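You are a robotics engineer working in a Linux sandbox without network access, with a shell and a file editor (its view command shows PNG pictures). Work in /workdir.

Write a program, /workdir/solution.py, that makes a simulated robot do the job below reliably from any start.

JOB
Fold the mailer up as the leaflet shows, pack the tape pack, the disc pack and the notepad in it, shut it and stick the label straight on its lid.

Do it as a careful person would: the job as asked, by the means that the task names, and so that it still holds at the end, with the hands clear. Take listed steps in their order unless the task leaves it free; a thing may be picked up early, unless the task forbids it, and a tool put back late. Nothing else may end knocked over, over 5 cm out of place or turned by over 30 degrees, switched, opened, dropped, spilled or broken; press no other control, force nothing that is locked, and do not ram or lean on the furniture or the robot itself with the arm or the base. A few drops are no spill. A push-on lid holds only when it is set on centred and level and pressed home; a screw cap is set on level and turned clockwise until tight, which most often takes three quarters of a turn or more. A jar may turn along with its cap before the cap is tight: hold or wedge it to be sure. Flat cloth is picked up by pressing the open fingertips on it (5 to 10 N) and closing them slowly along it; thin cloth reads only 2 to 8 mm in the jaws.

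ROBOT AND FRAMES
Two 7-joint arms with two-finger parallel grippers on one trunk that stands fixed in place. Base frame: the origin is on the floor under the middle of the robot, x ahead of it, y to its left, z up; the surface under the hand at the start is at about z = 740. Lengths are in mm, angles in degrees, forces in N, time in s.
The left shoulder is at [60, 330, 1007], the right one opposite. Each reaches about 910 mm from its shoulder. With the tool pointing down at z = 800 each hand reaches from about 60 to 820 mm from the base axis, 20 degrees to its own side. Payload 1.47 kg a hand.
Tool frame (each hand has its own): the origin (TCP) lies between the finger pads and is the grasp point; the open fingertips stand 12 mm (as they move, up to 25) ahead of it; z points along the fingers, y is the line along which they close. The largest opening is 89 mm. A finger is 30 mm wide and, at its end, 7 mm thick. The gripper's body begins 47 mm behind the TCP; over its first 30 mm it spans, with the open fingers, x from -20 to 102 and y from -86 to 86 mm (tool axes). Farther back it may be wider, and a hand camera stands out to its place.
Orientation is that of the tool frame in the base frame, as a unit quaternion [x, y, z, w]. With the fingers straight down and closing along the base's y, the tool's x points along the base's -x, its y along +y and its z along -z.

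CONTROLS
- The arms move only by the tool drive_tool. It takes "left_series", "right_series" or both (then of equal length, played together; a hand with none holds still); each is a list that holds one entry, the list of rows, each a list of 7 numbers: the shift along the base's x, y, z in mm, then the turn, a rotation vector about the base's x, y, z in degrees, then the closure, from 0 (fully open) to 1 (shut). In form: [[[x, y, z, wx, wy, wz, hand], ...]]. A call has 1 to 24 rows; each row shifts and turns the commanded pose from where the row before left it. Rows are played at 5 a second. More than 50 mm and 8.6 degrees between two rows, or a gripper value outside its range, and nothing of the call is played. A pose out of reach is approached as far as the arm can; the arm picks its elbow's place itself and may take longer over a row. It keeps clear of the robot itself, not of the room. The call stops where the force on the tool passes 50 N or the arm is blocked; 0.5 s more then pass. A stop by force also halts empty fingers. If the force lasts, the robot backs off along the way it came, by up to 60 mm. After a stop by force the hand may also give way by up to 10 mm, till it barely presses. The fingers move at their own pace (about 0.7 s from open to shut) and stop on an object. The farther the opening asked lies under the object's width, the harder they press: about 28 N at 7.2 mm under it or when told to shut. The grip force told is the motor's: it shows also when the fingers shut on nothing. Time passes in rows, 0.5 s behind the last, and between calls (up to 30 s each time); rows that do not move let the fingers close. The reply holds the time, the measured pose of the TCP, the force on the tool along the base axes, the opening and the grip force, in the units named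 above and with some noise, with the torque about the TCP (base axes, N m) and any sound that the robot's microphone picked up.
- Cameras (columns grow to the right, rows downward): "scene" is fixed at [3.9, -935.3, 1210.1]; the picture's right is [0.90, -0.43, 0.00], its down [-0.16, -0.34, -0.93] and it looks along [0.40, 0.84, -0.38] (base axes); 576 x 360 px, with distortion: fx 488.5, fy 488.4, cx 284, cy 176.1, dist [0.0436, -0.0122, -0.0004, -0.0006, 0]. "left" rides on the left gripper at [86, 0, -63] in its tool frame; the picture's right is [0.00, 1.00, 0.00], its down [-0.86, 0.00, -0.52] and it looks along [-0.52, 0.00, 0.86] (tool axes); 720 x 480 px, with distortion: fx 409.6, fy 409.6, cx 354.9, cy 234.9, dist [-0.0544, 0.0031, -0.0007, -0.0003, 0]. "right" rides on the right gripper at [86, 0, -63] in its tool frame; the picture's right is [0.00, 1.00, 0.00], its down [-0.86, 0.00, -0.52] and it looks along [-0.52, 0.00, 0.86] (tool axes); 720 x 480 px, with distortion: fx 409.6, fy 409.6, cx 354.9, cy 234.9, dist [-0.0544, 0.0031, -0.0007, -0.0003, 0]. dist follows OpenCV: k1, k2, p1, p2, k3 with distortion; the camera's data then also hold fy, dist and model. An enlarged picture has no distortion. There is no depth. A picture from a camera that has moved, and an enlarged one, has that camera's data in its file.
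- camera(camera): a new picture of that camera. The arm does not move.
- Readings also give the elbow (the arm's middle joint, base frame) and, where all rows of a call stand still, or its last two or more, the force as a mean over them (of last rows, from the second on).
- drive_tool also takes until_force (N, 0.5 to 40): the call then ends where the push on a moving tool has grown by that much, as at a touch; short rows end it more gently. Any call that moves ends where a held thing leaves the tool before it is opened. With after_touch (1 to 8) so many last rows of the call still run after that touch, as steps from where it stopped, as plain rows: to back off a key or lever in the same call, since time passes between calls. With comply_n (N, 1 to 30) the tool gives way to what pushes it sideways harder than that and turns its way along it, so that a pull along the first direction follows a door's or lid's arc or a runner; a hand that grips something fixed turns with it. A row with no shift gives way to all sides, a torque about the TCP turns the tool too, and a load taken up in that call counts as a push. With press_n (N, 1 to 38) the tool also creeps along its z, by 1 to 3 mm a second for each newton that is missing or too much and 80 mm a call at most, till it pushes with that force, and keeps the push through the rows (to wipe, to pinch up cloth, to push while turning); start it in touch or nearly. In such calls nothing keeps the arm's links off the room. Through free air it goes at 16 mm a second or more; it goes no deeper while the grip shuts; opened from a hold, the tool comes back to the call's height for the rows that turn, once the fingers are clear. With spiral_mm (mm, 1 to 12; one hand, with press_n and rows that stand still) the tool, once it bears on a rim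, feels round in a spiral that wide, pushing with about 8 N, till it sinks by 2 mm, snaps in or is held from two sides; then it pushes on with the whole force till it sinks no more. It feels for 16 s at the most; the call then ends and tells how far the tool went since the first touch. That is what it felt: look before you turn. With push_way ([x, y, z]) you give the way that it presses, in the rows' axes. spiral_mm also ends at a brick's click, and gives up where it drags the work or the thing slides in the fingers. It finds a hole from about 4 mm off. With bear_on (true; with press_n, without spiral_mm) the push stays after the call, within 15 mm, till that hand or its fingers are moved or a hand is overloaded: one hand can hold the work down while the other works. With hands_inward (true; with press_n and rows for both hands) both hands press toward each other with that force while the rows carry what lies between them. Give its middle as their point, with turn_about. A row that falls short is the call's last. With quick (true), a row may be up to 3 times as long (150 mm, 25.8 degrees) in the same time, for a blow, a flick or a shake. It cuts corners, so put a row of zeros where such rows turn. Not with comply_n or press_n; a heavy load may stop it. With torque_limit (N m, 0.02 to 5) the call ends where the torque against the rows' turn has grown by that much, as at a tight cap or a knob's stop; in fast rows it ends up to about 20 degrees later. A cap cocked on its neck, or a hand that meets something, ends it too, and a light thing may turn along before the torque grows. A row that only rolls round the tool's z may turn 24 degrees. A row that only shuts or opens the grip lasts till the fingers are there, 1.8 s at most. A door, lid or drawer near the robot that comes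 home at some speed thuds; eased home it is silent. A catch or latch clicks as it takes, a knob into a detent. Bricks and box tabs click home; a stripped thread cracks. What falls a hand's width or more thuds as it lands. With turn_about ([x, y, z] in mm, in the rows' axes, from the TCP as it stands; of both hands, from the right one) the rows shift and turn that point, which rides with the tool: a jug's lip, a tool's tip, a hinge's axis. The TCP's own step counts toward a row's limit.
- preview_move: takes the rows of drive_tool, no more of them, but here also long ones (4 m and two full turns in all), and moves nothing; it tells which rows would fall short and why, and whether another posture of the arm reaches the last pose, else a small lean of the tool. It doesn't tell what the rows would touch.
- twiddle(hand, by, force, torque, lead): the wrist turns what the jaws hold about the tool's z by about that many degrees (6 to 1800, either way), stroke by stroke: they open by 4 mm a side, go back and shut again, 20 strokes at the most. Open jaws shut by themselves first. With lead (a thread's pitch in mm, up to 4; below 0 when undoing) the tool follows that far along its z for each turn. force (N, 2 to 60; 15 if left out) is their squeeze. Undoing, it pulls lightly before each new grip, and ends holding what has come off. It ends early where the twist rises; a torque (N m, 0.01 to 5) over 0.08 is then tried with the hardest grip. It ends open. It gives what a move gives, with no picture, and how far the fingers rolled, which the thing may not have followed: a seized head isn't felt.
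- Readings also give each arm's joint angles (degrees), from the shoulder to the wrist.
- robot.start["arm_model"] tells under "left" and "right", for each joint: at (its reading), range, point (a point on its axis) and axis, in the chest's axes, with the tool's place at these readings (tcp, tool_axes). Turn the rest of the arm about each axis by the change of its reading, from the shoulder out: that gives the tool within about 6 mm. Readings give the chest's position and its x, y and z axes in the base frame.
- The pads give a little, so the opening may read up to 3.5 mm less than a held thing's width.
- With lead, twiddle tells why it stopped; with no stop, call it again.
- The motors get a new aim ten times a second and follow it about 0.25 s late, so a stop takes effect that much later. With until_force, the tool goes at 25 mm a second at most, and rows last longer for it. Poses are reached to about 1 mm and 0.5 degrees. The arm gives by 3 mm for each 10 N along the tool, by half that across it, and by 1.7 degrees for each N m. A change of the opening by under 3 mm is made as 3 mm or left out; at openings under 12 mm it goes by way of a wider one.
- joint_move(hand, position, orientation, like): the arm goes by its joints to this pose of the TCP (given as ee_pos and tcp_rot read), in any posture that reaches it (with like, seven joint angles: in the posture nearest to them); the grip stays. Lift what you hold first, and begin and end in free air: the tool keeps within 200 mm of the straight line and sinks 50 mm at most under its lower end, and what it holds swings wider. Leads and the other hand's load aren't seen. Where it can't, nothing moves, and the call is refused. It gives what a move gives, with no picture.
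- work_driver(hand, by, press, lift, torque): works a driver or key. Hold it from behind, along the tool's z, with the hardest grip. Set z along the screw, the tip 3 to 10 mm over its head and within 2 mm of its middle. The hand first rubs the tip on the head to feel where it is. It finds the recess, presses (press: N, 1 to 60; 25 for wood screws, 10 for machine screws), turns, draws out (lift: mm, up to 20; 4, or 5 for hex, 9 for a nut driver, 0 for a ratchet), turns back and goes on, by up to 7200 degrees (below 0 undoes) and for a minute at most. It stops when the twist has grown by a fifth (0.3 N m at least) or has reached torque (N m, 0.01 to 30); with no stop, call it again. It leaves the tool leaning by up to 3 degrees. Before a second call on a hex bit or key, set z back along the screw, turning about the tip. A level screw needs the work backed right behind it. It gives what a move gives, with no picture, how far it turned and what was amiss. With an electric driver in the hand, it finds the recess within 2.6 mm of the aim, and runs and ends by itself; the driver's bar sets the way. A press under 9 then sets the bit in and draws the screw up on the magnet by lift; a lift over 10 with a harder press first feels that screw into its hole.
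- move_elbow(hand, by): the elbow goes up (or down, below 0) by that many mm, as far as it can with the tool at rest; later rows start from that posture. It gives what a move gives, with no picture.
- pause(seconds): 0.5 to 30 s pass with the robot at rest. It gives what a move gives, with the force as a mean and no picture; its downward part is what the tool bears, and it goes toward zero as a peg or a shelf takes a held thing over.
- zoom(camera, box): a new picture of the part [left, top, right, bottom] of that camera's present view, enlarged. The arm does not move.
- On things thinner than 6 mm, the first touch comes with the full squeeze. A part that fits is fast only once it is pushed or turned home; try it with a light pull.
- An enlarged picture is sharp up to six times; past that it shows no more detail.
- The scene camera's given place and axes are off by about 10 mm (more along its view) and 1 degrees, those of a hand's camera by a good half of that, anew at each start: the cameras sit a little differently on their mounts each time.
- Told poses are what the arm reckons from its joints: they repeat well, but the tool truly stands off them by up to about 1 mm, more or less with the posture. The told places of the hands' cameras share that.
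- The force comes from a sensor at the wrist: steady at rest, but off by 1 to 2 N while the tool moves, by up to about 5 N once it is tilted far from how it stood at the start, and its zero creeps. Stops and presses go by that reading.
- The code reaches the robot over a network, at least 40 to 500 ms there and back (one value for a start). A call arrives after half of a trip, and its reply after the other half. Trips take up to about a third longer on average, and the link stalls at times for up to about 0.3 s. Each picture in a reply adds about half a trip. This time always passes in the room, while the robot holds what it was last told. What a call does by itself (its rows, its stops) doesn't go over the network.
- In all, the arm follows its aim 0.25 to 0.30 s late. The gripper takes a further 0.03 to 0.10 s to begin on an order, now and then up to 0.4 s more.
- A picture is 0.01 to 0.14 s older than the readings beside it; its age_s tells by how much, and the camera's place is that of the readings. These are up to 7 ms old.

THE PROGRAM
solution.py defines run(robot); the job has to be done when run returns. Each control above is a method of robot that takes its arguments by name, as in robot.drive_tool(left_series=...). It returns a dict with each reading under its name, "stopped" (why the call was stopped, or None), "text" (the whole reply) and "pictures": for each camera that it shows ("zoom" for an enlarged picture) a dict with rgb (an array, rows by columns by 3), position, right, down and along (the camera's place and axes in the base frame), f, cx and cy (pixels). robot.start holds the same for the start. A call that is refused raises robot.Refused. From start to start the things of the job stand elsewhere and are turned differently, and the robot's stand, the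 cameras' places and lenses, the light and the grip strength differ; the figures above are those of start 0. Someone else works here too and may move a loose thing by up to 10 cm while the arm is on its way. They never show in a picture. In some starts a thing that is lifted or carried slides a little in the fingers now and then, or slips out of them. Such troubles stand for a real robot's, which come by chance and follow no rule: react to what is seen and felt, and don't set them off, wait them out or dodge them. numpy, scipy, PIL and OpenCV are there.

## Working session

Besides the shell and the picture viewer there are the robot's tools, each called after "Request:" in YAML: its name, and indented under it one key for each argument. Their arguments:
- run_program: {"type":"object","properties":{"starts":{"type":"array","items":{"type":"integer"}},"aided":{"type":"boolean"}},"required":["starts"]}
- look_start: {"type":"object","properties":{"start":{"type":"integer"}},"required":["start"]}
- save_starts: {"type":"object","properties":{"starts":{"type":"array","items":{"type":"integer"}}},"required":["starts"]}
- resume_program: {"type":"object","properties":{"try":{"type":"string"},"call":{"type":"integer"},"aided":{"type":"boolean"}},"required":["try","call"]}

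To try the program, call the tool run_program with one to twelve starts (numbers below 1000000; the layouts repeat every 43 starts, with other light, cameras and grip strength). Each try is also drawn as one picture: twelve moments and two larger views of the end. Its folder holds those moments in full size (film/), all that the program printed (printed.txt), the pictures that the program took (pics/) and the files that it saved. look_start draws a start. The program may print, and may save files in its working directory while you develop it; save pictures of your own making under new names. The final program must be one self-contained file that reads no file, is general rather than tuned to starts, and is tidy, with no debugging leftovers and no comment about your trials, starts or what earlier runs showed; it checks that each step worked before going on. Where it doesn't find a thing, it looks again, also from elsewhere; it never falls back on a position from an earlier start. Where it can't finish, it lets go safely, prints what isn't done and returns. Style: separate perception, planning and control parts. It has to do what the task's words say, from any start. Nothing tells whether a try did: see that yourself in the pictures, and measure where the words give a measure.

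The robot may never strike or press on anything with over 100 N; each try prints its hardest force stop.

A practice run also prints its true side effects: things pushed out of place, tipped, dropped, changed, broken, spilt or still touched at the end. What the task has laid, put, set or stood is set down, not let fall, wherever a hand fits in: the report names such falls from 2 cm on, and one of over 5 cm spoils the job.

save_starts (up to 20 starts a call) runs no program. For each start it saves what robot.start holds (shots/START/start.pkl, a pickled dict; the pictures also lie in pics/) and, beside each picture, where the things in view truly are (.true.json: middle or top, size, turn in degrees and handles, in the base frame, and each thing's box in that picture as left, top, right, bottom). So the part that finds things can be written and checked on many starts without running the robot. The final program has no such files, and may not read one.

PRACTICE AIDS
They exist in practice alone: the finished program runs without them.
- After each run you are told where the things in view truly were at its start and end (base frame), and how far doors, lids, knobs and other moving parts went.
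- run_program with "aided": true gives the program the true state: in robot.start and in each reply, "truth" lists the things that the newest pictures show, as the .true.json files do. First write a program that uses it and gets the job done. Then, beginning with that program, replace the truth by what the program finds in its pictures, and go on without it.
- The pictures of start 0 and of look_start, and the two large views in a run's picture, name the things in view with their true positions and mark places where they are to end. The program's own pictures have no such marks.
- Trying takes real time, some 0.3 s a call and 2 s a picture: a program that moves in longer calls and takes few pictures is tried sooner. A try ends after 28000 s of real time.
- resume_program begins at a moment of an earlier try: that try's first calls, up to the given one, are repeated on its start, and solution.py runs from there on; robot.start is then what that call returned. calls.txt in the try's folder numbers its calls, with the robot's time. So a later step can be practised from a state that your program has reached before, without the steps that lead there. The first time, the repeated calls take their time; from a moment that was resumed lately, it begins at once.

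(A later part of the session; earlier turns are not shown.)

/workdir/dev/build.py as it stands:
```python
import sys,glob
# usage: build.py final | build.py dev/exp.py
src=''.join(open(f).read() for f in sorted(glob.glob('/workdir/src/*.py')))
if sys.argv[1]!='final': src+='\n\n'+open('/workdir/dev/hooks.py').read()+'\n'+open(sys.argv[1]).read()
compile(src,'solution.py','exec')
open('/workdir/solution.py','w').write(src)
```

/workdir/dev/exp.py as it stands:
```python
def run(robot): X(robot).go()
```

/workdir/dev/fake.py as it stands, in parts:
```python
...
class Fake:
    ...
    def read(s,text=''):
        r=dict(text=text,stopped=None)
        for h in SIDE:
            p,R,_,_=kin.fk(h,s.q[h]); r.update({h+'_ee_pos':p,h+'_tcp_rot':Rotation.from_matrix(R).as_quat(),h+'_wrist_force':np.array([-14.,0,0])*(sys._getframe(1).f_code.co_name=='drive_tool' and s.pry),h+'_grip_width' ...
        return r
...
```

```bash
cd /workdir; cat src/e_fold.py src/h_label.py
```

```text
# ---------------------------------------------------------------- control: folding the mailer

class Folder(Work):
    """Folds the blank into a tray with its lid standing open."""

    GRIP_Y, GRIP_Z = 28, 48

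    def about_y(self, pose, x, degrees):
        """A pose carried round a crease that lies on the table at x. Positive is away from the robot."""
        return pose.turned(self.box.point(x, 0, CARD / 2), spin(self.box.way(0, 1, 0), degrees))

    def front_grip(self, hand, angle=90, opening=0.0):
        """The pose of a hand on the front wall when that stands at this angle."""
        upright = self.box.pose(hand, (-HALF_DEPTH, SIDE[hand] * self.GRIP_Y, self.GRIP_Z), 90, opening=opening)
        return self.about_y(upright, -HALF_DEPTH, angle - 90)

    def steadying_grip(self, hand, angle=90, opening=0.0):
        """A grip on the front wall that leaves the other side of the mailer free."""
        side = SIDE[hand]
        upright = self.box.pose(hand, (-HALF_DEPTH, side * 50, 42), 270, (0, side * 20), opening)
        return self.about_y(upright, -HALF_DEPTH, angle - 90)

    def prying_pad(self, x, z, opening=44, hand=RIGHT):
        return self.box.pad_pose(hand, (x, SIDE[hand] * self.GRIP_Y, z), (1, 0, 0), 90, (-6, 0), opening)

    def prying_stance(self, height):
        """The right pad before the front wall's edge, and the left hand in line with it over the base."""
        holders = [self.box.pose(LEFT, (42, -self.GRIP_Y, 17), 225, (22 - k, 20 + 2 * k)) for k in range(18)]
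        holder = next((pose for pose in holders if in_reach(LEFT, pose.shifted(self.box.way(12, 0, 40)))), holders[-1])
        return {LEFT: holder.shifted(0, 0, min(height, 50)), RIGHT: self.prying_pad(-HALF_DEPTH - WALL - 6, 7 + height)}

    def push_away(self):
        """Push the blank out if it lies at the table's edge, or nearer to the right shoulder than that arm can bend."""
        arms, edge = self.arms, -HALF_DEPTH - WALL - 8
        tip = self.prying_pad(edge, 0).tip
        lacking = max(self.site.edge + 55 - tip[0], 265 - np.linalg.norm((tip - shoulder(RIGHT))[:2]))
        if lacking < 12:
            return
        pad = partial(self.prying_pad, hand=LEFT)
        arms.park(RIGHT)
        arms.travel(LEFT, pad(edge, 150))
        self.hover(LEFT, lambda height: {LEFT: pad(edge, height)}, 150)
        arms.move(LEFT, pad(-50, 12))
        arms.touch(LEFT, (0, 0, -16))
        table = arms.aim[LEFT].tip[2] - pad(-50, CARD).tip[2]
        arms.move(LEFT, pad(-50, 20), pad(edge, 20), pad(edge, table + 0.7), speed=90)
        arms.touch(LEFT, self.box.way(lacking + 10, 0, 0), 12, 25)
        arms.shift(LEFT, self.box.way(-8, 0, 30))
        self.eyes.check_mailer(LEFT)
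        arms.park(LEFT)

    def pry_front_wall(self, force):
        """Press a pad against the flat wall's edge and lift it until its crease gives. Returns whether it stayed on."""
        arms, box = self.arms, self.box

        def edge(angle):
            return box.way(-WALL * cos(angle), 0, WALL * sin(angle))

        arms.press(RIGHT, [arms.aim[RIGHT]] * 8, box.way(1, 0, -0.1), force)
        for first, last in ((0, 8), (8, 20), (20, 35), (35, 50)):
            if first > 10 and arms.force(RIGHT) @ edge(first) / WALL < 6:
                return False
            now, middle = arms.aim[RIGHT], (first + last) / 2
            angles = steps(first, last, 1.5 if first < 10 else 3)[1:]
            path = [now.shifted(edge(angle) - edge(first)) for angle in angles]
            arms.press(RIGHT, path, box.way(cos(middle), 0, -sin(middle)), force)
        return True

    def scoop_front_wall(self):
        """Reach under the wall that has sprung back part of the way, stand it up and take hold of it."""
        arms, pad, outside = self.arms, self.prying_pad, -HALF_DEPTH - WALL - 8
        arms.move(RIGHT, pad(-115, 62), pad(outside, 50, 70), pad(outside, 6, 70), speed=70)
        arms.move(RIGHT, *[pad(-HALF_DEPTH - WALL * cos(angle), max(6, 79 * sin(angle) - 29),
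                               np.interp(angle, (25, 50, 90), (70, 38, 16))) for angle in steps(20, 86, 6)], speed=50)
        arms.move(RIGHT, self.front_grip(RIGHT, opening=14), self.front_grip(RIGHT), speed=40)

    def lift_front_wall(self):
        arms = self.arms
        self.push_away()
        for hand in (RIGHT, LEFT):
            arms.travel(hand, self.prying_stance(150)[hand])
        self.hover(RIGHT, self.prying_stance, 150)
        for force in (16, 18, 20):
            for height in (40, 0):
                self.hover(RIGHT, self.prying_stance, height)
            arms.touch(RIGHT, (0, 0, -12))
            self.hold_down(31)
            if self.pry_front_wall(force):
                break
            arms.ease_off(LEFT)
            arms.move(RIGHT, self.prying_pad(-115, 55), speed=70)
        else:
            raise Failure("the front wall keeps slipping off the finger")
        self.scoop_front_wall()
        arms.ease_off(LEFT)
        arms.move(RIGHT, self.front_grip(RIGHT), speed=40)
        arms.drive({LEFT: [self.box.pose(LEFT, (36, 180, 120), 225, (min(self.box.heading / 2, 0), 15))]})
        arms.park(LEFT)
        self.must_hold(RIGHT, "front wall")
        self.folded({"front": 90})

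    def overfold_front_wall(self, top=152):
        """Hold the wall folded well over until its crease has set, so that it springs back to upright."""
        self.arms.move(RIGHT, *[self.front_grip(RIGHT, angle) for angle in steps(90, top, 6)], speed=60)
        self.arms.wait(12)
        self.arms.move(RIGHT, *[self.front_grip(RIGHT, angle) for angle in steps(top, 88, 6)], speed=60)

    def break_back_crease(self):
        """Hold the back wall down and swing the base up by the front wall."""
        arms, box = self.arms, self.box

        def swung(angle):
            grip = self.front_grip(RIGHT, 90 + angle * 0.1)
            hinge = box.point(-HALF_DEPTH, 0, CARD / 2)
            depth = 2 * HALF_DEPTH
            return grip.shifted(box.point(HALF_DEPTH - depth * cos(angle), 0, CARD / 2 + depth * sin(angle)) - hinge)

        holder = box.pose(LEFT, (112, 40, 19), 225, (12, 32))
        arms.travel(LEFT, holder)
        self.hold_down(14)
        arms.move(RIGHT, *map(swung, steps(0, 100, 5)), speed=80)
        arms.move(RIGHT, *map(swung, steps(100, 60, 5)), speed=80)
        arms.ease_off(LEFT)
        arms.move(LEFT, arms.aim[LEFT].shifted(box.way(0, 200, 130)))
        arms.move(RIGHT, *map(swung, steps(60, 0, 5)), speed=80)

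    def wing_grip(self, angle, opening=0.0, hand=LEFT):
        """The pose of a hand on the lid's wing when the back wall stands at this angle."""
        upright = self.box.pose(hand, (HALF_DEPTH, SIDE[hand] * 118, 135), 270, (0, SIDE[hand] * 55), opening)
        return self.about_y(upright, HALF_DEPTH, 90 - angle)

    def overfold_back_wall(self, top=148):
        arms = self.arms
        ready = self.wing_grip(40, 70)
        arms.move(LEFT, ready.backed(60).shifted(0, 0, 30), ready.backed(60))
        arms.move(LEFT, ready, self.wing_grip(42), speed=70)
        arms.move(LEFT, *[self.wing_grip(angle) for angle in steps(42, 65, 6)], speed=90)
        self.must_hold(LEFT, "lid")
        arms.move(RIGHT, self.front_grip(RIGHT, 86), self.front_grip(RIGHT, 85, 40), speed=40)
        arms.move(RIGHT, arms.aim[RIGHT].backed(60), self.box.pose(RIGHT, (-60, -260, 230), 180, opening=40))
        for first, last in ((65, 100), (100, 125), (125, top)):
            arms.raise_elbow(LEFT)
            arms.move(LEFT, *[self.wing_grip(angle).shifted(0, 0, -3) for angle in steps(first, last, 5)], speed=100)
        arms.wait(6)
        arms.move(LEFT, *[self.wing_grip(angle).shifted(0, 0, -1) for angle in steps(top, 85, 5)], speed=100)
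        arms.move(LEFT, self.wing_grip(82, 60), speed=40)
        arms.move(LEFT, arms.aim[LEFT].backed(70))

    def take_front_wall(self, hand, angle):
        """Take the leaning front wall between the pads, to steady the mailer."""
        ready = self.steadying_grip(hand, angle, 44)
        self.arms.travel(hand, ready.backed(90))
        self.arms.move(hand, ready.backed(45))
        self.arms.move(hand, ready, self.steadying_grip(hand, angle, 16), self.steadying_grip(hand, angle), speed=70)
        self.arms.move(hand, self.steadying_grip(hand, 87).shifted(0, 0, -1.5), speed=40)
        self.must_hold(hand, "front wall")

    def leave_front_wall(self, hand):
        self.arms.move(hand, self.steadying_grip(hand, 87), self.steadying_grip(hand, 85, 36), speed=40)
        self.arms.move(hand, self.arms.aim[hand].backed(90))

    def ear_path(self, hand, end):
        """The shut fingers' way round the front (-1) or back (1) ear, low down so that the wall keeps standing."""
        side = SIDE[hand]
        # Each station: distance in from the wall, y, height, the hand's turn, its lean along x and outward.
        if end > 0:
            stations = [(-42, 190, 62, 195, -12, 48), (-42, 144, 22, 195, -12, 48), (10, 143, 22, 195, -18, 45),
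                        (32, 135, 22, 200, -20, 42), (44, 116, 22, 205, -18, 42), (44, 92, 22, 225, -18, 40),
                        (34, 68, 22, 245, -24, 32), (25, 58, 22, 245, -26, 32)]
        else:
            stations = [(-42, 140, 100, 225, -10, 20), (-42, 140, 20, 225, -10, 20), (12, 146, 20, 225, -8, 22),
                        (36, 138, 20, 225, -6, 25), (48, 118, 20, 225, -5, 25), (48, 96, 20, 225, -5, 25),
                        (44, 83, 20, 225, -5, 25), (39, 72, 20, 225, -4, 25)]
        return [self.box.pose(hand, (end * (HALF_DEPTH - inward), side * y, z), turn, (along, side * outward))
                for inward, y, z, turn, along, outward in stations]

    def fold_ear(self, hand, end):
        path = self.ear_path(hand, end)
        self.arms.move(hand, path[0].shifted(0, 0, 70), path[0])
        self.arms.move(hand, *path[1:5], speed=70)
        self.arms.move(hand, *path[5:], speed=70)
        self.arms.wait(3)
        self.arms.move(hand, *path[-2:-5:-1], speed=90)
        self.arms.move(hand, self.arms.aim[hand].backed(100))

    def side_path(self, hand):
        """The shut fingers' way from under the side panel until that stands upright."""
        side = SIDE[hand]
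        return [self.box.pose(hand, (-30 + angle / 4, side * (HALF_WIDTH + 135 * cos(angle) + 14 * sin(angle)),
                                     max(14, 130 * sin(angle) - 4)), 90, (0, side * 45)) for angle in steps(0, 90, 7.5)]

    def raise_side(self, hand, tipped):
        """While the other hand tips the mailer through these poses, reach under its side panel and stand that up."""
        arms, box, other = self.arms, self.box, OTHER[hand]
        path = self.side_path(hand)
        outside = path[0].shifted(box.way(0, SIDE[hand] * 40, 0))
        arms.travel(hand, outside.shifted(0, 0, 120).but(opening=0))
        arms.move(other, *tipped, speed=70)
        arms.move(hand, outside, path[0], speed=80)
        arms.move(other, *reversed(tipped), speed=70)
        arms.move(hand, *path[1:], speed=90)

    def rolling_pose(self, hand, angle):
        """The inner fingertip on the inner wall when that has been rolled over by this angle."""
        side = SIDE[hand]
        radius = np.interp(angle, (100, 150), (50, 64))
        inner = np.interp(angle, (0, 90, 150), (103, 98, 97)) - radius * sin(angle) + 12 * max(cos(angle), 0)
        opening = np.interp(angle, (55, 90), (0, 1)) * (np.interp(angle, (100, 135), (112, 106)) - inner)
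        height = max(77 + radius * cos(angle), 19)
        lean = np.interp(angle, (70, 130), (0, -12)), side * np.interp(angle, (0, 70), (45, 0))
        return self.box.pose(hand, (-3, side * (inner + opening / 2), height), np.interp(angle, (0, 70), (90, 0)),
                             lean, opening)

    def side_grip(self, hand, opening=0.0):
        """The pose of a hand astride a double side wall, its palm just over the wall's top."""
        return self.box.pose(hand, (-3, SIDE[hand] * 100, 19), 0, (-12, 0), opening)

    def roll_side(self, hand, first, last):
        self.arms.move(hand, *[self.rolling_pose(hand, angle) for angle in steps(first, last, 7)[1:]], speed=50)

    def lock_side(self, hand):
        """Squeeze the double wall shut and press on its top until the tabs click into the floor."""
        arms = self.arms
        tabs = 4 if hand == RIGHT else 2
        arms.move(hand, self.rolling_pose(hand, 172), speed=20)
        for force in (30, 34, 38):
            arms.move(hand, *[self.side_grip(hand)] * 3, speed=20)
            arms.press(hand, [arms.aim[hand].but(opening=9)] * 14, (0, 0, -1), force)
            arms.jaws(hand, 26)
            arms.shift(hand, 0, 0, force * arms.GIVE + 6, speed=50)
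            arms.move(hand, self.side_grip(hand, 26), speed=30)
            if arms.clicks >= tabs:
                break
        else:
            raise Failure(f"the {hand} side wall's tabs did not click home")
        self.folded({f"{hand} {part}": 90 for part in ("outer", "top", "inner")})

    def take_wing(self, hand, angle):
        """Take the lid by its wing and stand the back wall upright."""
        ready = self.wing_grip(angle, 70, hand)
        self.arms.move(hand, ready.backed(70).shifted(0, 0, 30), ready.backed(70))
        self.arms.move(hand, ready, *[self.wing_grip(part, 0, hand) for part in steps(angle, 90, 5)], speed=70)
        self.must_hold(hand, "lid")

    def leave_wing(self, hand):
        self.arms.move(hand, self.wing_grip(88, 50, hand), speed=40)
        self.arms.move(hand, self.arms.aim[hand].backed(70))

    def take_up_front_wall(self):
        self.insist(self.lift_front_wall, ("front",))
        self.carry(RIGHT, FOR_BACK_CREASE)
        self.eyes.check_mailer(LEFT)

    def take_up_back_wall(self):
        for _ in range(3):
            self.break_back_crease()
            self.folded({"back": 37})
            self.eyes.check_mailer(LEFT, ("back",))
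            if self.folds["back"] > 27:
                return
        raise Failure("the back wall does not come up")

    def stand_up_walls(self):
        self.take_up_back_wall()
        self.arms.move(LEFT, self.box.pose(LEFT, (116, 240, 170), 225, (12, 32)))
        self.carry(RIGHT, FOR_WALLS)
        self.overfold_front_wall()
        self.overfold_back_wall()
        self.folded({"front": 86, "back": 85})
        self.folded({f"{hand} {end} ear": bent for hand in SIDE for end, bent in (("front", -17), ("back", -7))})
        self.arms.park(RIGHT)
        self.eyes.check_mailer(LEFT, ("front", "back", "lid"))
        if min(self.folds["front"], self.folds["back"]) < 60:
            raise Failure("the walls do not stay up")

    def fold_ears(self, hand, station):
        arms, eyes, holder = self.arms, self.eyes, OTHER[hand]
        self.take_front_wall(holder, self.folds["front"])
        self.carry(holder, station)
        self.folded({"front": 87})
        eyes.check_mailer(hand, ("back", "lid"))
        ears = {1: f"{hand} back ear", -1: f"{hand} front ear"}
        for _ in range(3):
            arms.move(hand, arms.aim[hand].but(opening=0).shifted(0, SIDE[hand] * 100, 0))
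            for end, ear in ears.items():
                self.fold_ear(hand, end)
                self.folded({ear: 88})
            arms.move(hand, self.box.pose(hand, (-40, SIDE[hand] * 260, 170), 225))
            view = eyes.check_mailer(hand, ("back", "lid"))
            ears = {end: ear for end, ear in ears.items() if not is_folded(view, eyes.mailer, ear)}
            if not ears:
                return
        raise Failure(f"the {hand} ears do not stay folded in")

    def fold_right_ears(self):
        self.fold_ears(RIGHT, FOR_RIGHT_EARS)
        self.leave_front_wall(LEFT)
        self.arms.park(LEFT)
        self.eyes.check_mailer(RIGHT, ("front", "back", "lid"))

    def fold_left_ears(self):
        self.fold_ears(LEFT, FOR_LEFT_SIDE)

    def fold_left_side(self):
        level = self.arms.aim[RIGHT]
        self.raise_side(LEFT, [self.about_y(level, HALF_DEPTH, angle) for angle in steps(0, 24, 4)])
        self.roll_side(LEFT, 0, 90)
        self.folded({"left outer": 88, "left top": 45, "left inner": 45})
        self.leave_front_wall(RIGHT)
        self.eyes.check_mailer(RIGHT, ("back", "lid"))
        self.take_wing(RIGHT, self.folds["back"])
        self.roll_side(LEFT, 90, 165)
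        self.lock_side(LEFT)
        self.folded({"front": 90, "back": 88})
        self.arms.move(LEFT, self.side_grip(LEFT), speed=30)
        self.leave_wing(RIGHT)

    def fold_right_side(self):
        arms = self.arms
        arms.park(RIGHT)
        self.carry(LEFT, FOR_RIGHT_SIDE)
        self.eyes.check_mailer(RIGHT, ("back", "lid"))
        arms.park(RIGHT)
        level, edge = arms.aim[LEFT], self.box.point(0, HALF_WIDTH + CARD / 2, 0)
        self.raise_side(RIGHT, [level.turned(edge, spin(self.box.way(-1, 0, 0), angle)) for angle in steps(0, 9, 3)])
        self.roll_side(RIGHT, 0, 165)
        self.lock_side(RIGHT)
        self.folded({"back": 90})
        arms.move(RIGHT, arms.aim[RIGHT].backed(90))
        arms.park(RIGHT)
        self.carry(LEFT, FOR_PACKING)
        arms.move(LEFT, self.side_grip(LEFT, 26), speed=40)
        arms.move(LEFT, arms.aim[LEFT].backed(110))
        self.check_tray()


# ---------------------------------------------------------------- control: the label

class Labeller(Work):
    """Peels the label off its feeder by a corner and lays it on the lid.

    A label's frame here has x toward the top of its print.
    """

    LID_TOP, HIGH = 75, TABLE + 430
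    slant = 78

    def grip(self, label, opening=0.0):
        """The right hand, lying level and slanted against the label's x, on its overhanging right corner."""
        lean = -87 * vec(cos(self.slant), sin(self.slant))
        return label.pose(RIGHT, (-45, -35, 1.5), 270 - self.slant, lean, opening)

    def find(self):
        """The label's frame on its feeder, as seen from close above."""
        eyes = self.eyes
        place = eyes.places[LABEL.name]
        for _ in range(3):
            view = eyes.view(RIGHT, overlook(RIGHT, place.point(42, 90, 220), 270 - self.slant, 0, place.heading + 90))
            if seen := eyes.spot(view, LABEL, place.origin, 40, (FEEDER,)):
                return Frame(seen.origin, seen.heading + 90)
            place = eyes.search(RIGHT, LABEL, (FEEDER,))
        raise Failure("the label was not found")

    def approach(self):
        """Bring the level hand before the label, and again if that is moved meanwhile. Returns the label's frame."""
        arms, eyes, before = self.arms, self.eyes, None
        for _ in range(3):
            label = self.find()
            self.slant = np.interp(wrap(label.heading), (10, 30), (78, 70))
            ready = self.grip(label, 18).backed(25)
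            arms.move(RIGHT, raised(RIGHT, arms.aim[RIGHT].but(opening=18), self.HIGH))
            if not arms.swing(RIGHT, ready.shifted(0, 0, 170), arms.HAND_LEVEL):
                arms.move(RIGHT, ready.shifted(0, 0, 170))
            arms.move(RIGHT, ready.shifted(label.way(20, 0, 70)))
            unmoved = before and np.linalg.norm(before.origin - label.origin) < 5
            if unmoved or eyes.glimpse(eyes.view(RIGHT), LABEL, eyes.places[LABEL.name], 14, 1):
                arms.move(RIGHT, ready.shifted(0, 0, 40), ready)
                return label
            before = label
            self.withdraw()
        raise Failure("the label does not stay in its place")

    def withdraw(self):
        """Take the level hand up and point it down again."""
        self.arms.move(RIGHT, raised(RIGHT, self.arms.aim[RIGHT], TABLE + 240))
        self.arms.swing(RIGHT, Frame((450, -420, self.HIGH), 0).pose(RIGHT, (0, 0, 0), 270 - self.slant))

    def loosen(self, label):
        """Curl the gripped corner up until it lifts freely. A straight pull would sooner tip the feeder."""
        arms, grip = self.arms, self.grip(label)
        fulcrum, axis = label.point(-31, -40, 1.5), label.way(-0.7, 0.7, 0)
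        for curl in (8, 14, 20):
            arms.move(RIGHT, *[grip.turned(fulcrum, spin(axis, angle)) for angle in steps(0, curl, 3)], speed=20)
            arms.move(RIGHT, grip, speed=20)
            resting = arms.force(RIGHT)
            arms.move(RIGHT, grip.shifted(0, 0, 4), speed=10)
            if (resting - arms.force(RIGHT))[2] < 3:
                return

    def peel(self):
        arms, label = self.arms, self.approach()
        grip = self.grip(label)
        arms.move(RIGHT, self.grip(label, 18), speed=40)
        arms.move(RIGHT, grip, grip, grip)
        self.loosen(label)
        path = []
        for z in steps(6, 70, 2):
            ahead = z * z / 60 if z < 20 else 6.7 + 0.6 * (z - 20)
            path.append(grip.shifted(label.way(0.9 * ahead, 0.4 * ahead, z)))
        arms.move(RIGHT, *path, speed=20)
        arms.shift(RIGHT, 0, 0, 30, speed=50)

    @property
    def goal(self):
        return Frame(self.box.point(0, -20, self.LID_TOP), self.box.heading)

    def laying(self, goal, height):
        """The right hand at this height over the lid, such that the drooping label unrolls onto a goal."""
        grip, slack = self.grip(goal), (height / 52) ** 2
        dip = spin(goal.way(-0.7, 0.7, 0), np.interp(height, (13, 50), (15, 0)))
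        return grip.turned(grip.tip, dip).shifted(goal.way(11 * slack, 8 * slack, height))

    def fetch(self):
        """Bring the label over the lid. Returns the goal to aim at, which allows for how it hangs in the fingers."""
        arms, eyes, goal = self.arms, self.eyes, self.goal
        flat = Frame(goal.point(4, 8, 110), goal.heading)
        for _ in range(3):
            self.peel()
            arms.move(RIGHT, self.grip(flat), speed=100)
            view = eyes.view(LEFT, overlook(LEFT, flat.point(0, 22, 220), 90, 25, goal.heading))
            if seen := find_drooping(view, flat, LABEL.size[1::-1], flat.point(-38, -38, 0)):
                aim = Frame(goal.origin, goal.heading - (seen.heading - flat.heading))
                return Frame(aim.point(-flat.local(seen.origin)), aim.heading)
            arms.park(LEFT)
            self.withdraw()
        raise Failure("the label did not come off its feeder")

    def dabber(self, x, y, height):
        return self.goal.pose(LEFT, (x, y, height), 225, (6, 6))

    def lay(self):
        """Lay the label down, and hold it there while the right hand draws its finger out from under the glue."""
        arms, aim = self.arms, self.fetch()
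        arms.move(RIGHT, self.laying(aim, 90), speed=50)
        arms.move(RIGHT, *[self.laying(aim, height) for height in steps(90, 13, 4)], speed=25)
        arms.move(LEFT, self.dabber(28, 42, 92), self.dabber(8, 12, 12))
        self.hold_down(18)
        arms.move(RIGHT, arms.aim[RIGHT].but(opening=14).shifted(0, 0, 7), speed=25)
        arms.shift(RIGHT, aim.way(-29, -29, 0), speed=20)
        arms.ease_off(LEFT)
        arms.move(RIGHT, arms.aim[RIGHT].backed(30).shifted(0, 0, 40), arms.aim[RIGHT].shifted(aim.way(0, -150, 100)))
        self.withdraw()

    def press_on(self):
        for x, y in ((0, -32), (-32, -32), (-32, 0), (-32, 32), (0, 32), (32, 32), (32, 0), (32, -32)):
            self.arms.move(LEFT, self.dabber(x, y, 22), self.dabber(x, y, 8), speed=120)
            self.arms.touch(LEFT, (0, 0, -16), 5, 25)
            self.arms.move(LEFT, self.dabber(x, y, 22), speed=120)
        view = self.eyes.view(LEFT, overlook(LEFT, self.goal.point(0, 0, 260), 180, CAMERA_TILT, self.box.heading))
        self.arms.park(LEFT)
        label = self.eyes.spot(view, LABEL, self.goal.origin, 60, (self.LID_TOP,))
        if not label:
            raise Failure("the label is not to be seen on the lid")
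        if abs(wrap(label.heading + 90 - self.box.heading)) > 5:
            raise Failure("the label sticks askew")
```

```bash
cd /workdir && ls && wc -l src/*.py && diff -r src v/src_092 && echo same && python3 dev/build.py final && wc solution.py && awk 'length>120' solution.py | wc -l && (python3 -m pyflakes solution.py || true)
```

```text
dev
pics
runs
shots
solution.py
src
start0
v
  145 src/a_base.py
   80 src/b_card.py
  477 src/c_sight.py
  133 src/c_tplan.py
  187 src/d_control.py
  196 src/d_eyes.py
  336 src/e_fold.py
  149 src/f_pack.py
  130 src/g_shut.py
  131 src/h_label.py
   42 src/z_run.py
 2006 total
same
 2006 11500 98210 solution.py
0
python3.13: No module named pyflakes
```

```bash
cd /workdir && sed -n 1,420p solution.py
```

```text
import re
from collections import namedtuple
from contextlib import suppress
from functools import partial
from itertools import product

import cv2
import numpy as np
from scipy.optimize import least_squares
from scipy.spatial.transform import Rotation

# ---------------------------------------------------------------- geometry

LEFT, RIGHT = "left", "right"
SIDE = {LEFT: 1, RIGHT: -1}
OTHER = {LEFT: RIGHT, RIGHT: LEFT}
OPEN = 88.8
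POINT_DOWN = Rotation.from_quat([0, 1, 0, 0])
CAMERA_PLACE = np.array([86.0, 0.0, -63.0])
CAMERA_AXES = np.array([[0.0, 1.0, 0.0], [-0.855, 0.0, -0.518], [-0.518, 0.0, 0.855]])
CAMERA_TILT = 31.2


class Failure(Exception):
    """A step did not work and cannot be put right."""


def vec(*values):
    return np.array(values, float)


def sin(degrees):
    return np.sin(np.radians(degrees))


def cos(degrees):
    return np.cos(np.radians(degrees))


def wrap(degrees, period=360):
    return (degrees + period / 2) % period - period / 2


def spin(axis, degrees):
    return Rotation.from_rotvec(np.asarray(axis, float) * degrees, degrees=True)


def about_z(degrees):
    return spin((0, 0, 1), degrees)


def steps(first, last, step):
    """Evenly spaced values from first to last, at most step apart."""
    return np.linspace(first, last, int(np.ceil(abs(last - first) / step)) + 1)


def reach(opening):
    """How far the fingertips stand ahead of the TCP at this opening."""
    return float(np.interp(opening, [0, 8.4, 22, 33, 44, 56, 67, 78, OPEN],
                           [24.7, 25.5, 25.5, 25.1, 24.1, 22.3, 19.8, 16.6, 12.5]))


class Pose:
    """A hand's pose in the base frame.

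    tip lies midway between the fingertips, heading is the side that the camera stands out to,
    and lean is a level vector: the way the wrist leans off the vertical, in degrees.
    """

    def __init__(self, tip, heading, lean=(0, 0), opening=0.0):
        self.tip = np.array(tip, float)
        self.heading = float(heading)
        self.lean = np.array(lean, float)
        self.opening = float(opening)

    @classmethod
    def of_tool(cls, tcp, rotation, opening, near):
        """The pose of a tool frame, with its heading within half a turn of near."""
        back = -rotation.apply([0, 0, 1])
        level = max(np.hypot(back[0], back[1]), 1e-9)
        lean = back[:2] / level * np.degrees(np.arctan2(level, back[2]))
        camera = (spin((-lean[1], lean[0], 0), 1).inv() * rotation).apply([1, 0, 0])
        heading = near + wrap(np.degrees(np.arctan2(camera[1], camera[0])) - near)
        return cls(tcp - back * reach(opening), heading, lean, opening)

    @property
    def rotation(self):
        return spin((-self.lean[1], self.lean[0], 0), 1) * about_z(self.heading + 180) * POINT_DOWN

    @property
    def tcp(self):
        return self.tip - self.rotation.apply([0, 0, reach(self.opening)])

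    def but(self, **changes):
        return Pose(**{**vars(self), **changes})

    def shifted(self, *shift):
        return self.but(tip=self.tip + np.ravel(shift))

    def backed(self, distance):
        return self.shifted(self.rotation.apply([0, 0, -distance]))

    def turned(self, point, turn):
        """This pose carried round a point by a rotation."""
        heading = self.heading + turn.as_rotvec(degrees=True)[2]
        return Pose.of_tool(point + turn.apply(self.tcp - point), turn * self.rotation, self.opening, heading)

    def apart(self, other):
        """How far two poses differ, with a degree counted as two millimetres."""
        return np.linalg.norm(self.tip - other.tip) + 2 * np.degrees((self.rotation * other.rotation.inv()).magnitude())

    def towards(self, other, part):
        return Pose(*(mine + (theirs - mine) * part
                      for mine, theirs in zip(vars(self).values(), vars(other).values())))


class Frame:
    """A level frame: an origin and the heading of its x axis."""

    def __init__(self, origin, heading):
        self.origin = np.array(origin, float)
        self.heading = float(heading)

    def way(self, *local):
        return about_z(self.heading).apply(np.ravel(local))

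    def point(self, *local):
        return self.origin + self.way(*local)

    def local(self, points):
        return about_z(-self.heading).apply(np.asarray(points, float) - self.origin)

    def pose(self, hand, tip, turn, lean=(0, 0), opening=0.0):
        """A hand's pose given in this frame.

        At turn 0 the camera stands out toward -x, at 90 toward the other arm, at 180 toward +x
        and at 270 toward the hand's own side, which is the range that its wrist can roll through.
        """
        return Pose(self.point(tip), self.heading + 180 + SIDE[hand] * turn, self.way(*lean, 0)[:2], opening)

    def pad_pose(self, hand, point, facing, turn, lean=(0, 0), opening=OPEN):
        """A pose with the tip of one pad at a point: the pad whose face looks along facing."""
        pose = self.pose(hand, point, turn, lean, opening)
        across = pose.rotation.apply([0, 1, 0])
        return pose.shifted(across * np.sign(across @ self.way(facing)) * opening / 2)


# ---------------------------------------------------------------- the mailer's shape
# Its frame lies on the table under the middle of the base, with x toward the lid and y to the left.

TABLE = 740.0
CARD = 3.0
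HALF_DEPTH, HALF_WIDTH, WALL = 61.5, 103.2, 73.0
LID = 119.5


def mirrored(half):
    return half + [(x, -y) for x, y in reversed(half)]


def make_panels():
    """For each panel: its parent, a point on its crease, the crease's axis and its flat outline."""
    panels = {
        "base": (None, (0, 0), (0, 0), mirrored([(-61.5, 103.2), (61.5, 103.2)])),
        "front": ("base", (-61.5, 0), (0, 1),
                  mirrored([(-61.5, 100), (-134.5, 100), (-134.5, 11), (-127, 8), (-123.5, 0)])),
        "back": ("base", (61.5, 0), (0, -1), mirrored([(61.5, 100), (134.7, 100)])),
        "lid": ("back", (134.7, 0), (0, -1), mirrored([(134.7, 92), (254, 92)])),
        "flap": ("lid", (254, 0), (0, -1), mirrored([(254, 86.5), (299, 86.5), (313, 81), (319, 66.5)])),
    }
    ear = [(64.5, 100), (64.5, 152), (68.5, 156), (116, 156), (129.5, 131), (132, 100)]
    wing = [(136.5, 92), (137, 100), (140.5, 110), (146, 120), (154, 130), (165, 140), (186.5, 155), (223, 155),
            (246, 92)]
    for name, side in SIDE.items():
        for part, parent, crease, outline in (
                ("front ear", "front", 100, [(-x, y) for x, y in ear]),
                ("back ear", "back", 100, ear),
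                ("wing", "lid", 92, wing),
                ("outer", "base", 103.2, [(-62.5, 103.2), (-62.5, 176.2), (62.5, 176.2), (62.5, 103.2)]),
                ("top", f"{name} outer", 176.2, [(-58.5, 176.2), (-58.5, 183.1), (58.5, 183.1), (58.5, 176.2)]),
                ("inner", f"{name} top", 183.1, [(-58.5, 183.1), (-55.5, 253), (55.5, 253), (58.5, 183.1)])):
            panels[f"{name} {part}"] = (parent, (0, side * crease), (side, 0), [(x, side * y) for x, y in outline])
    return panels


PANELS = make_panels()


def placements(folds):
    """For each panel the rotation matrix and shift that take it from flat to the given fold angles."""
    placed = {None: (np.eye(3), np.zeros(3))}
    for name, (parent, crease, axis, _) in PANELS.items():
        turn, shift = placed[parent]
        fold = cv2.Rodrigues(vec(*axis, 0) * np.radians(folds.get(name, 0)))[0]
        pivot = vec(*crease, CARD / 2)
        placed[name] = turn @ fold, shift + turn @ (pivot - fold @ pivot)
    return placed


# ---------------------------------------------------------------- the goods and the label
# Each is known by its size and by a sketch of its print: discs (x, y, radius) and bars (x from, to, y from, to).

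Thing = namedtuple("Thing", "name size ground marks")
PAPER = (255, 250, 230)
NOTEPAD = Thing("notepad", (75, 52, 17), PAPER, [((245, 85, 75), -18, 0, 14), ((175, 195, 150), 3, 33, -3, 4)])
DISC_PACK = Thing("disc pack", (90, 50, 16), (70, 120, 70),
                  [((250, 200, 110), x, 7, 8) for x in (-27, -9, 9, 27)] + [((160, 190, 150), -35, 35, -16, -10)])
TAPE_PACK = Thing("tape pack", (110, 45, 17), (255, 195, 185),
                  [((215, 45, 35), -35, 5, 14), ((75, 115, 75), 0, 5, 14), ((250, 190, 90), 35, 5, 14),
                   ((215, 140, 135), -45, 45, -19, -13)] + [(PAPER, x, 5, 9) for x in (-35, 0, 35)])
LABEL = Thing("label", (100, 92, 0), (250, 250, 250),
              [((250, 185, 175), -41, 38, 30, 37), ((140, 135, 130), -34, 34, -35, -20)]
              + [((200, 195, 190), -41, end, y, y + 7) for y, end in ((13, 40), (2, 22), (-9, 17))])
GOODS = (NOTEPAD, DISC_PACK, TAPE_PACK)
MAT, FEEDER = 8.0, 75.0

# The backs and sides of the goods are plain: the least and the most by which their tints differ from the table's.
PLAIN = {NOTEPAD.name: ((-0.32, -0.45, -110), (-0.05, -0.12, 255)),
         DISC_PACK.name: ((-1.5, -0.3, -255), (-0.3, 0.5, 255)),
         TAPE_PACK.name: ((-0.2, -0.45, -110), (0.35, -0.17, 255))}


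def top_of(thing, place, floor):
    """The middle of a thing's top when it lies at a place on a floor this high over the table."""
    return vec(*place[:2], TABLE + floor + thing.size[2])


# ---------------------------------------------------------------- perception

class View:
    """A hand camera's picture without distortion.

    mount corrects the told place of the camera: a shift in mm and a turn in degrees, in the camera's axes.
    """

    def __init__(self, picture, hand, mount, opening):
        self.hand, self.mount = hand, mount
        self.lens = np.array([[picture["f"], 0, picture["cx"]], [0, picture["fy"], picture["cy"]], [0, 0, 1]])
        self.told = np.array(picture["position"]), np.array([picture[axis] for axis in ("right", "down", "along")])
        self.rgb = cv2.undistort(picture["rgb"], self.lens, np.array(picture["dist"])).astype(np.float32)
        self.blurred = {}
        self.clear = np.ones(self.rgb.shape[:2], np.uint8)
        for side in SIDE.values():
            finger = [(x, side * y, z) for x in (-19, 19)
                      for y, z in ((opening / 2 - 2, reach(opening) + 3), (opening / 2 + 12, reach(opening) + 3),
                                   (opening / 2 - 2, -25), (opening / 2 + 24, -25))]
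            seen = (np.array(finger) - CAMERA_PLACE) @ CAMERA_AXES.T @ self.lens.T
            cv2.fillConvexPoly(self.clear, cv2.convexHull((seen[:, :2] / seen[:, 2:]).astype(np.int32)), 0)

    def camera(self, mount=None):
        """The camera's position and its axes as rows."""
        mount = self.mount if mount is None else mount
        position, axes = self.told
        return position + mount[:3] @ axes, cv2.Rodrigues(np.radians(mount[3:]))[0] @ axes

    def pixels(self, points, mount=None):
        position, axes = self.camera(mount)
        seen = (points - position) @ axes.T @ self.lens.T
        return seen[..., :2] / np.maximum(seen[..., 2:], 5)

    def facing(self, pairs):
        """Of points on the card's two faces, paired along the first axis, which face is turned to the camera."""
        return (((pairs[1] - pairs[0]) * (self.told[0] - pairs[0])).sum(-1) > 0).astype(int)

    def points(self, pixels, height):
        """Where the lines of sight through pixels meet a level plane."""
        position, axes = self.camera()
        rays = np.c_[pixels, np.ones(len(pixels))] @ np.linalg.inv(self.lens).T @ axes
        return position + rays * ((height - position[2]) / np.minimum(rays[:, 2:], -0.05))

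    def sample(self, image, pixels):
        pixels = pixels.astype(np.float32)
        return cv2.remap(image, pixels[..., 0], pixels[..., 1], cv2.INTER_LINEAR)

    def plan(self, frame, half, pitch):
        """The level plane round a frame's origin as a picture, and which of it is seen.

        It reaches half pixels of pitch mm to each side, with x along the columns and y along the rows.
        """
        position, axes = self.camera()
        corner = frame.point(-half * pitch, -half * pitch, 0)
        plane = np.c_[frame.way(pitch, 0, 0), frame.way(0, pitch, 0), corner - position]
        blur = round(0.4 * pitch * self.lens[0, 0] / np.linalg.norm(frame.origin - position), 1)
        if blur not in self.blurred:
            self.blurred[blur] = cv2.GaussianBlur(self.rgb, (0, 0), blur) if blur > 0.3 else self.rgb
        rgb, seen = (cv2.warpPerspective(image, self.lens @ axes @ plane, (2 * half + 1,) * 2,
                                         flags=cv2.INTER_LINEAR | cv2.WARP_INVERSE_MAP)
                     for image in (self.blurred[blur], self.clear))
        steps_x, steps_y = np.meshgrid(*[np.arange(2 * half + 1)] * 2, sparse=True)
        depth = axes[2] @ plane
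        return rgb, (seen > 0) & (depth[0] * steps_x + depth[1] * steps_y + depth[2] > 0)


def tints(rgb):
    """Red against green, green against blue, and brightness. The first two change little with the light."""
    red, green, blue = np.moveaxis(rgb + 4, -1, 0)
    return np.log(red / green), np.log(green / blue), rgb.max(-1)


def is_card(rgb):
    red, _, bright = tints(rgb)
    return (red > 0.6) & (bright > 30)


def is_wood(red, yellow, bright):
    return (red > 0.05) & (red < 0.4) & (yellow > 0.15) & (bright > 90)


def is_table(rgb):
    """Which pixels look like the wood that fills most of a picture."""
    red, yellow, bright = tints(rgb)
    wood = is_wood(red, yellow, bright)
    if not wood.any():
        return wood
    paler = np.where(bright > 250, 0.13, 0.08)
    return (red < 0.6) & (yellow > np.median(yellow[wood]) - paler) & (bright > 0.72 * np.median(bright[wood]))


def largest_patch(mask):
    count, labels, stats, _ = cv2.connectedComponentsWithStats(mask.astype(np.uint8))
    return labels == 1 + np.argmax(stats[1:, cv2.CC_STAT_AREA]) if count > 1 else mask


def rim(outline, pitch=6):
    """Points along an outline, each with its neighbour 1 mm on."""
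    corners = np.array(outline, float)
    points = []
    for start, end in zip(corners, np.roll(corners, -1, 0)):
        length = np.linalg.norm(end - start)
        for along in np.arange(min(pitch, length) / 2, length - 1, pitch):
            points.append([start + (end - start) * (along + ahead) / length for ahead in (0, 1)])
    return np.array(points)


def both_faces(flat):
    """Flat points on the card's underside and on its upper side, along a new first axis."""
    flat = np.asarray(flat, float)
    return np.stack([np.concatenate([flat, np.full(flat.shape[:-1] + (1,), z)], -1) for z in (0, CARD)])


CORNERS = {name: both_faces(panel[3]) for name, panel in PANELS.items()}
RIMS = {name: both_faces(rim(panel[3])) for name, panel in PANELS.items()}


class Mailer:
    """The mailer's frame and fold angles, and how much of its outline the pictures bore out."""

    def __init__(self, frame, folds, agreement=0.0):
        self.frame, self.folds, self.agreement = frame, dict(folds), agreement

    def changed(self, change, free):
        """The mailer shifted by x and y, turned, and with the free folds bent further."""
        frame = Frame(self.frame.origin + (*change[:2], 0), self.frame.heading + change[2])
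        bent = {name: self.folds.get(name, 0) + by for name, by in zip(free, change[3:])}
        return Mailer(frame, {**self.folds, **bent})

    def placed(self, parts):
        """Points of each panel, given flat, in the base frame."""
        turn, placed = about_z(self.frame.heading).as_matrix(), placements(self.folds)
        return [points @ (turn @ placed[name][0]).T + turn @ placed[name][1] + self.frame.origin
                for name, points in parts.items()]

    def silhouette(self, view, mount=None, scale=1.0):
        """Where a picture would show the card's red faces. Its cut edges are not red."""
        drawn = np.zeros((int(view.rgb.shape[0] * scale), int(view.rgb.shape[1] * scale)), np.uint8)
        for faces in self.placed(CORNERS):
            face = view.pixels(faces[view.facing(faces[:, 0])], mount)
            cv2.fillPoly(drawn, [np.clip(((face + 0.5) * scale - 0.5) * 8, -1e5, 1e5).astype(np.int32)], 1, shift=3)
        return drawn


def match_silhouette(views, guess, free=(), headings=(0,)):
    """The mailer near a guess whose silhouette best covers the red in the pictures."""
    scale = 0.25
    shrunk = [[cv2.resize(mask.astype(np.float32), None, fx=scale, fy=scale, interpolation=cv2.INTER_AREA)
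               for mask in (is_card(view.rgb) & (view.clear > 0), view.clear & (view.rgb.max(-1) > 55))]
              for view in views]

    def cover(change):
        mailer = guess.changed(change, free)
        return sum(((2 * red - known) * mailer.silhouette(view, scale=scale)).sum()
                   for view, (red, known) in zip(views, shrunk))

    def climb(change, strides):
        best = cover(change)
        for stride in strides:
            for _ in range(8):
                before = best
                for step in np.diag([1, 1, 0.4] + [0.8] * len(free)) * stride:
                    for trial in (change + step, change - step):
                        if (score := cover(trial)) > best:
                            best, change = score, trial
                if best == before:
                    break
        return best, change

    starts = [climb(vec(0, 0, heading, *[0] * len(free)), (32, 16)) for heading in headings]
    return guess.changed(climb(max(starts, key=lambda start: start[0])[1], (8, 4, 2))[1], free)


def is_folded(view, mailer, panel):
    """Whether a panel covers the red in a picture better at the angle that it should have than unfolded."""
    gain = (2.0 * is_card(view.rgb) - (view.rgb.max(-1) > 55)) * view.clear
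    unfolded = Mailer(mailer.frame, {**mailer.folds, panel: 0})
    return (gain * mailer.silhouette(view)).sum() >= (gain * unfolded.silhouette(view)).sum()


def outline_edges(view, mailer, mount, span):
    """Look across the mailer's outline for the edge of the red, up to span pixels either way.

    Returns the rim points that could be judged (face and index), their outward normals in the picture,
    and how far along these the edge lies from the picture's origin (NaN where there is none).
    """
    points = np.concatenate(mailer.placed(RIMS), 1)
    pixels = view.pixels(points, mount)
    along = pixels[1, :, 1] - pixels[1, :, 0]
    length = np.linalg.norm(along, axis=1, keepdims=True)
    index = np.tile(np.flatnonzero(length > 0.35), 2)
    normal = (along[:, ::-1] * (1, -1) / np.maximum(length, 1e-6))[index]
    normal[len(index) // 2:] *= -1
```

```bash
cd /workdir && python3 - <<'E'
import ast,re
s=open('solution.py').read()
t=ast.parse(s)
defs=set()
for n in ast.walk(t):
    if isinstance(n,(ast.FunctionDef,ast.ClassDef)): defs.add(n.name)
for n in t.body:
    if isinstance(n,ast.Assign):
        for x in ast.walk(n):
            if isinstance(x,ast.Name) and isinstance(x.ctx,ast.Store): defs.add(x.id)
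    if isinstance(n,(ast.Import,ast.ImportFrom)):
        for a in n.names: defs.add((a.asname or a.name).split('.')[0])
for d in sorted(defs):
    if len(re.findall(r'\b'+d+r'\b',s))<2: print('unused',d)
# unused locals / args
for f in ast.walk(t):
    if isinstance(f,ast.FunctionDef):
        st={x.id for x in ast.walk(f) if isinstance(x,ast.Name) and isinstance(x.ctx,ast.Store)}|{a.arg for a in f.args.args}
        ld={x.id for x in ast.walk(f) if isinstance(x,ast.Name) and isinstance(x.ctx,ast.Load)}
        u=st-ld-{'_','self','cls'}
        if u: print(f.name,u)
E
grep -n -i -E "open\(|truth|imwrite|pickle|start [0-9]|trial|debug|print\(" solution.py
```

```text
unused run
390:                    for trial in (change + step, change - step):
391:                        if (score := cover(trial)) > best:
392:                            best, change = score, trial
511:def match_print(view, frame, drawn, leeway, pitch):
558:    return match_print(view, frame, sketch(thing, 1.5), 1.5, 1.5)[0] * min(edges / 0.45, 1), frame
567:    matches = [match_print(view, frame, rough, radius, 3) for frame in turns(Frame(near, 0), 175, 10)]
572:            turned = best(match_print(view, turned, fine, 8, 1.5) for turned in turns(frame, 16, 2))[1]
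1103:        likeness, place = best(match_print(view, turned, drawn, leeway, 1.5) for turned in turns(frame, widest, 0.5))
2001:        print("The mailer is folded, packed, shut and labelled.")
2006:        print(f"Stopped, since {trouble}. Not done: {', '.join(TASKS[done:])}.")
```

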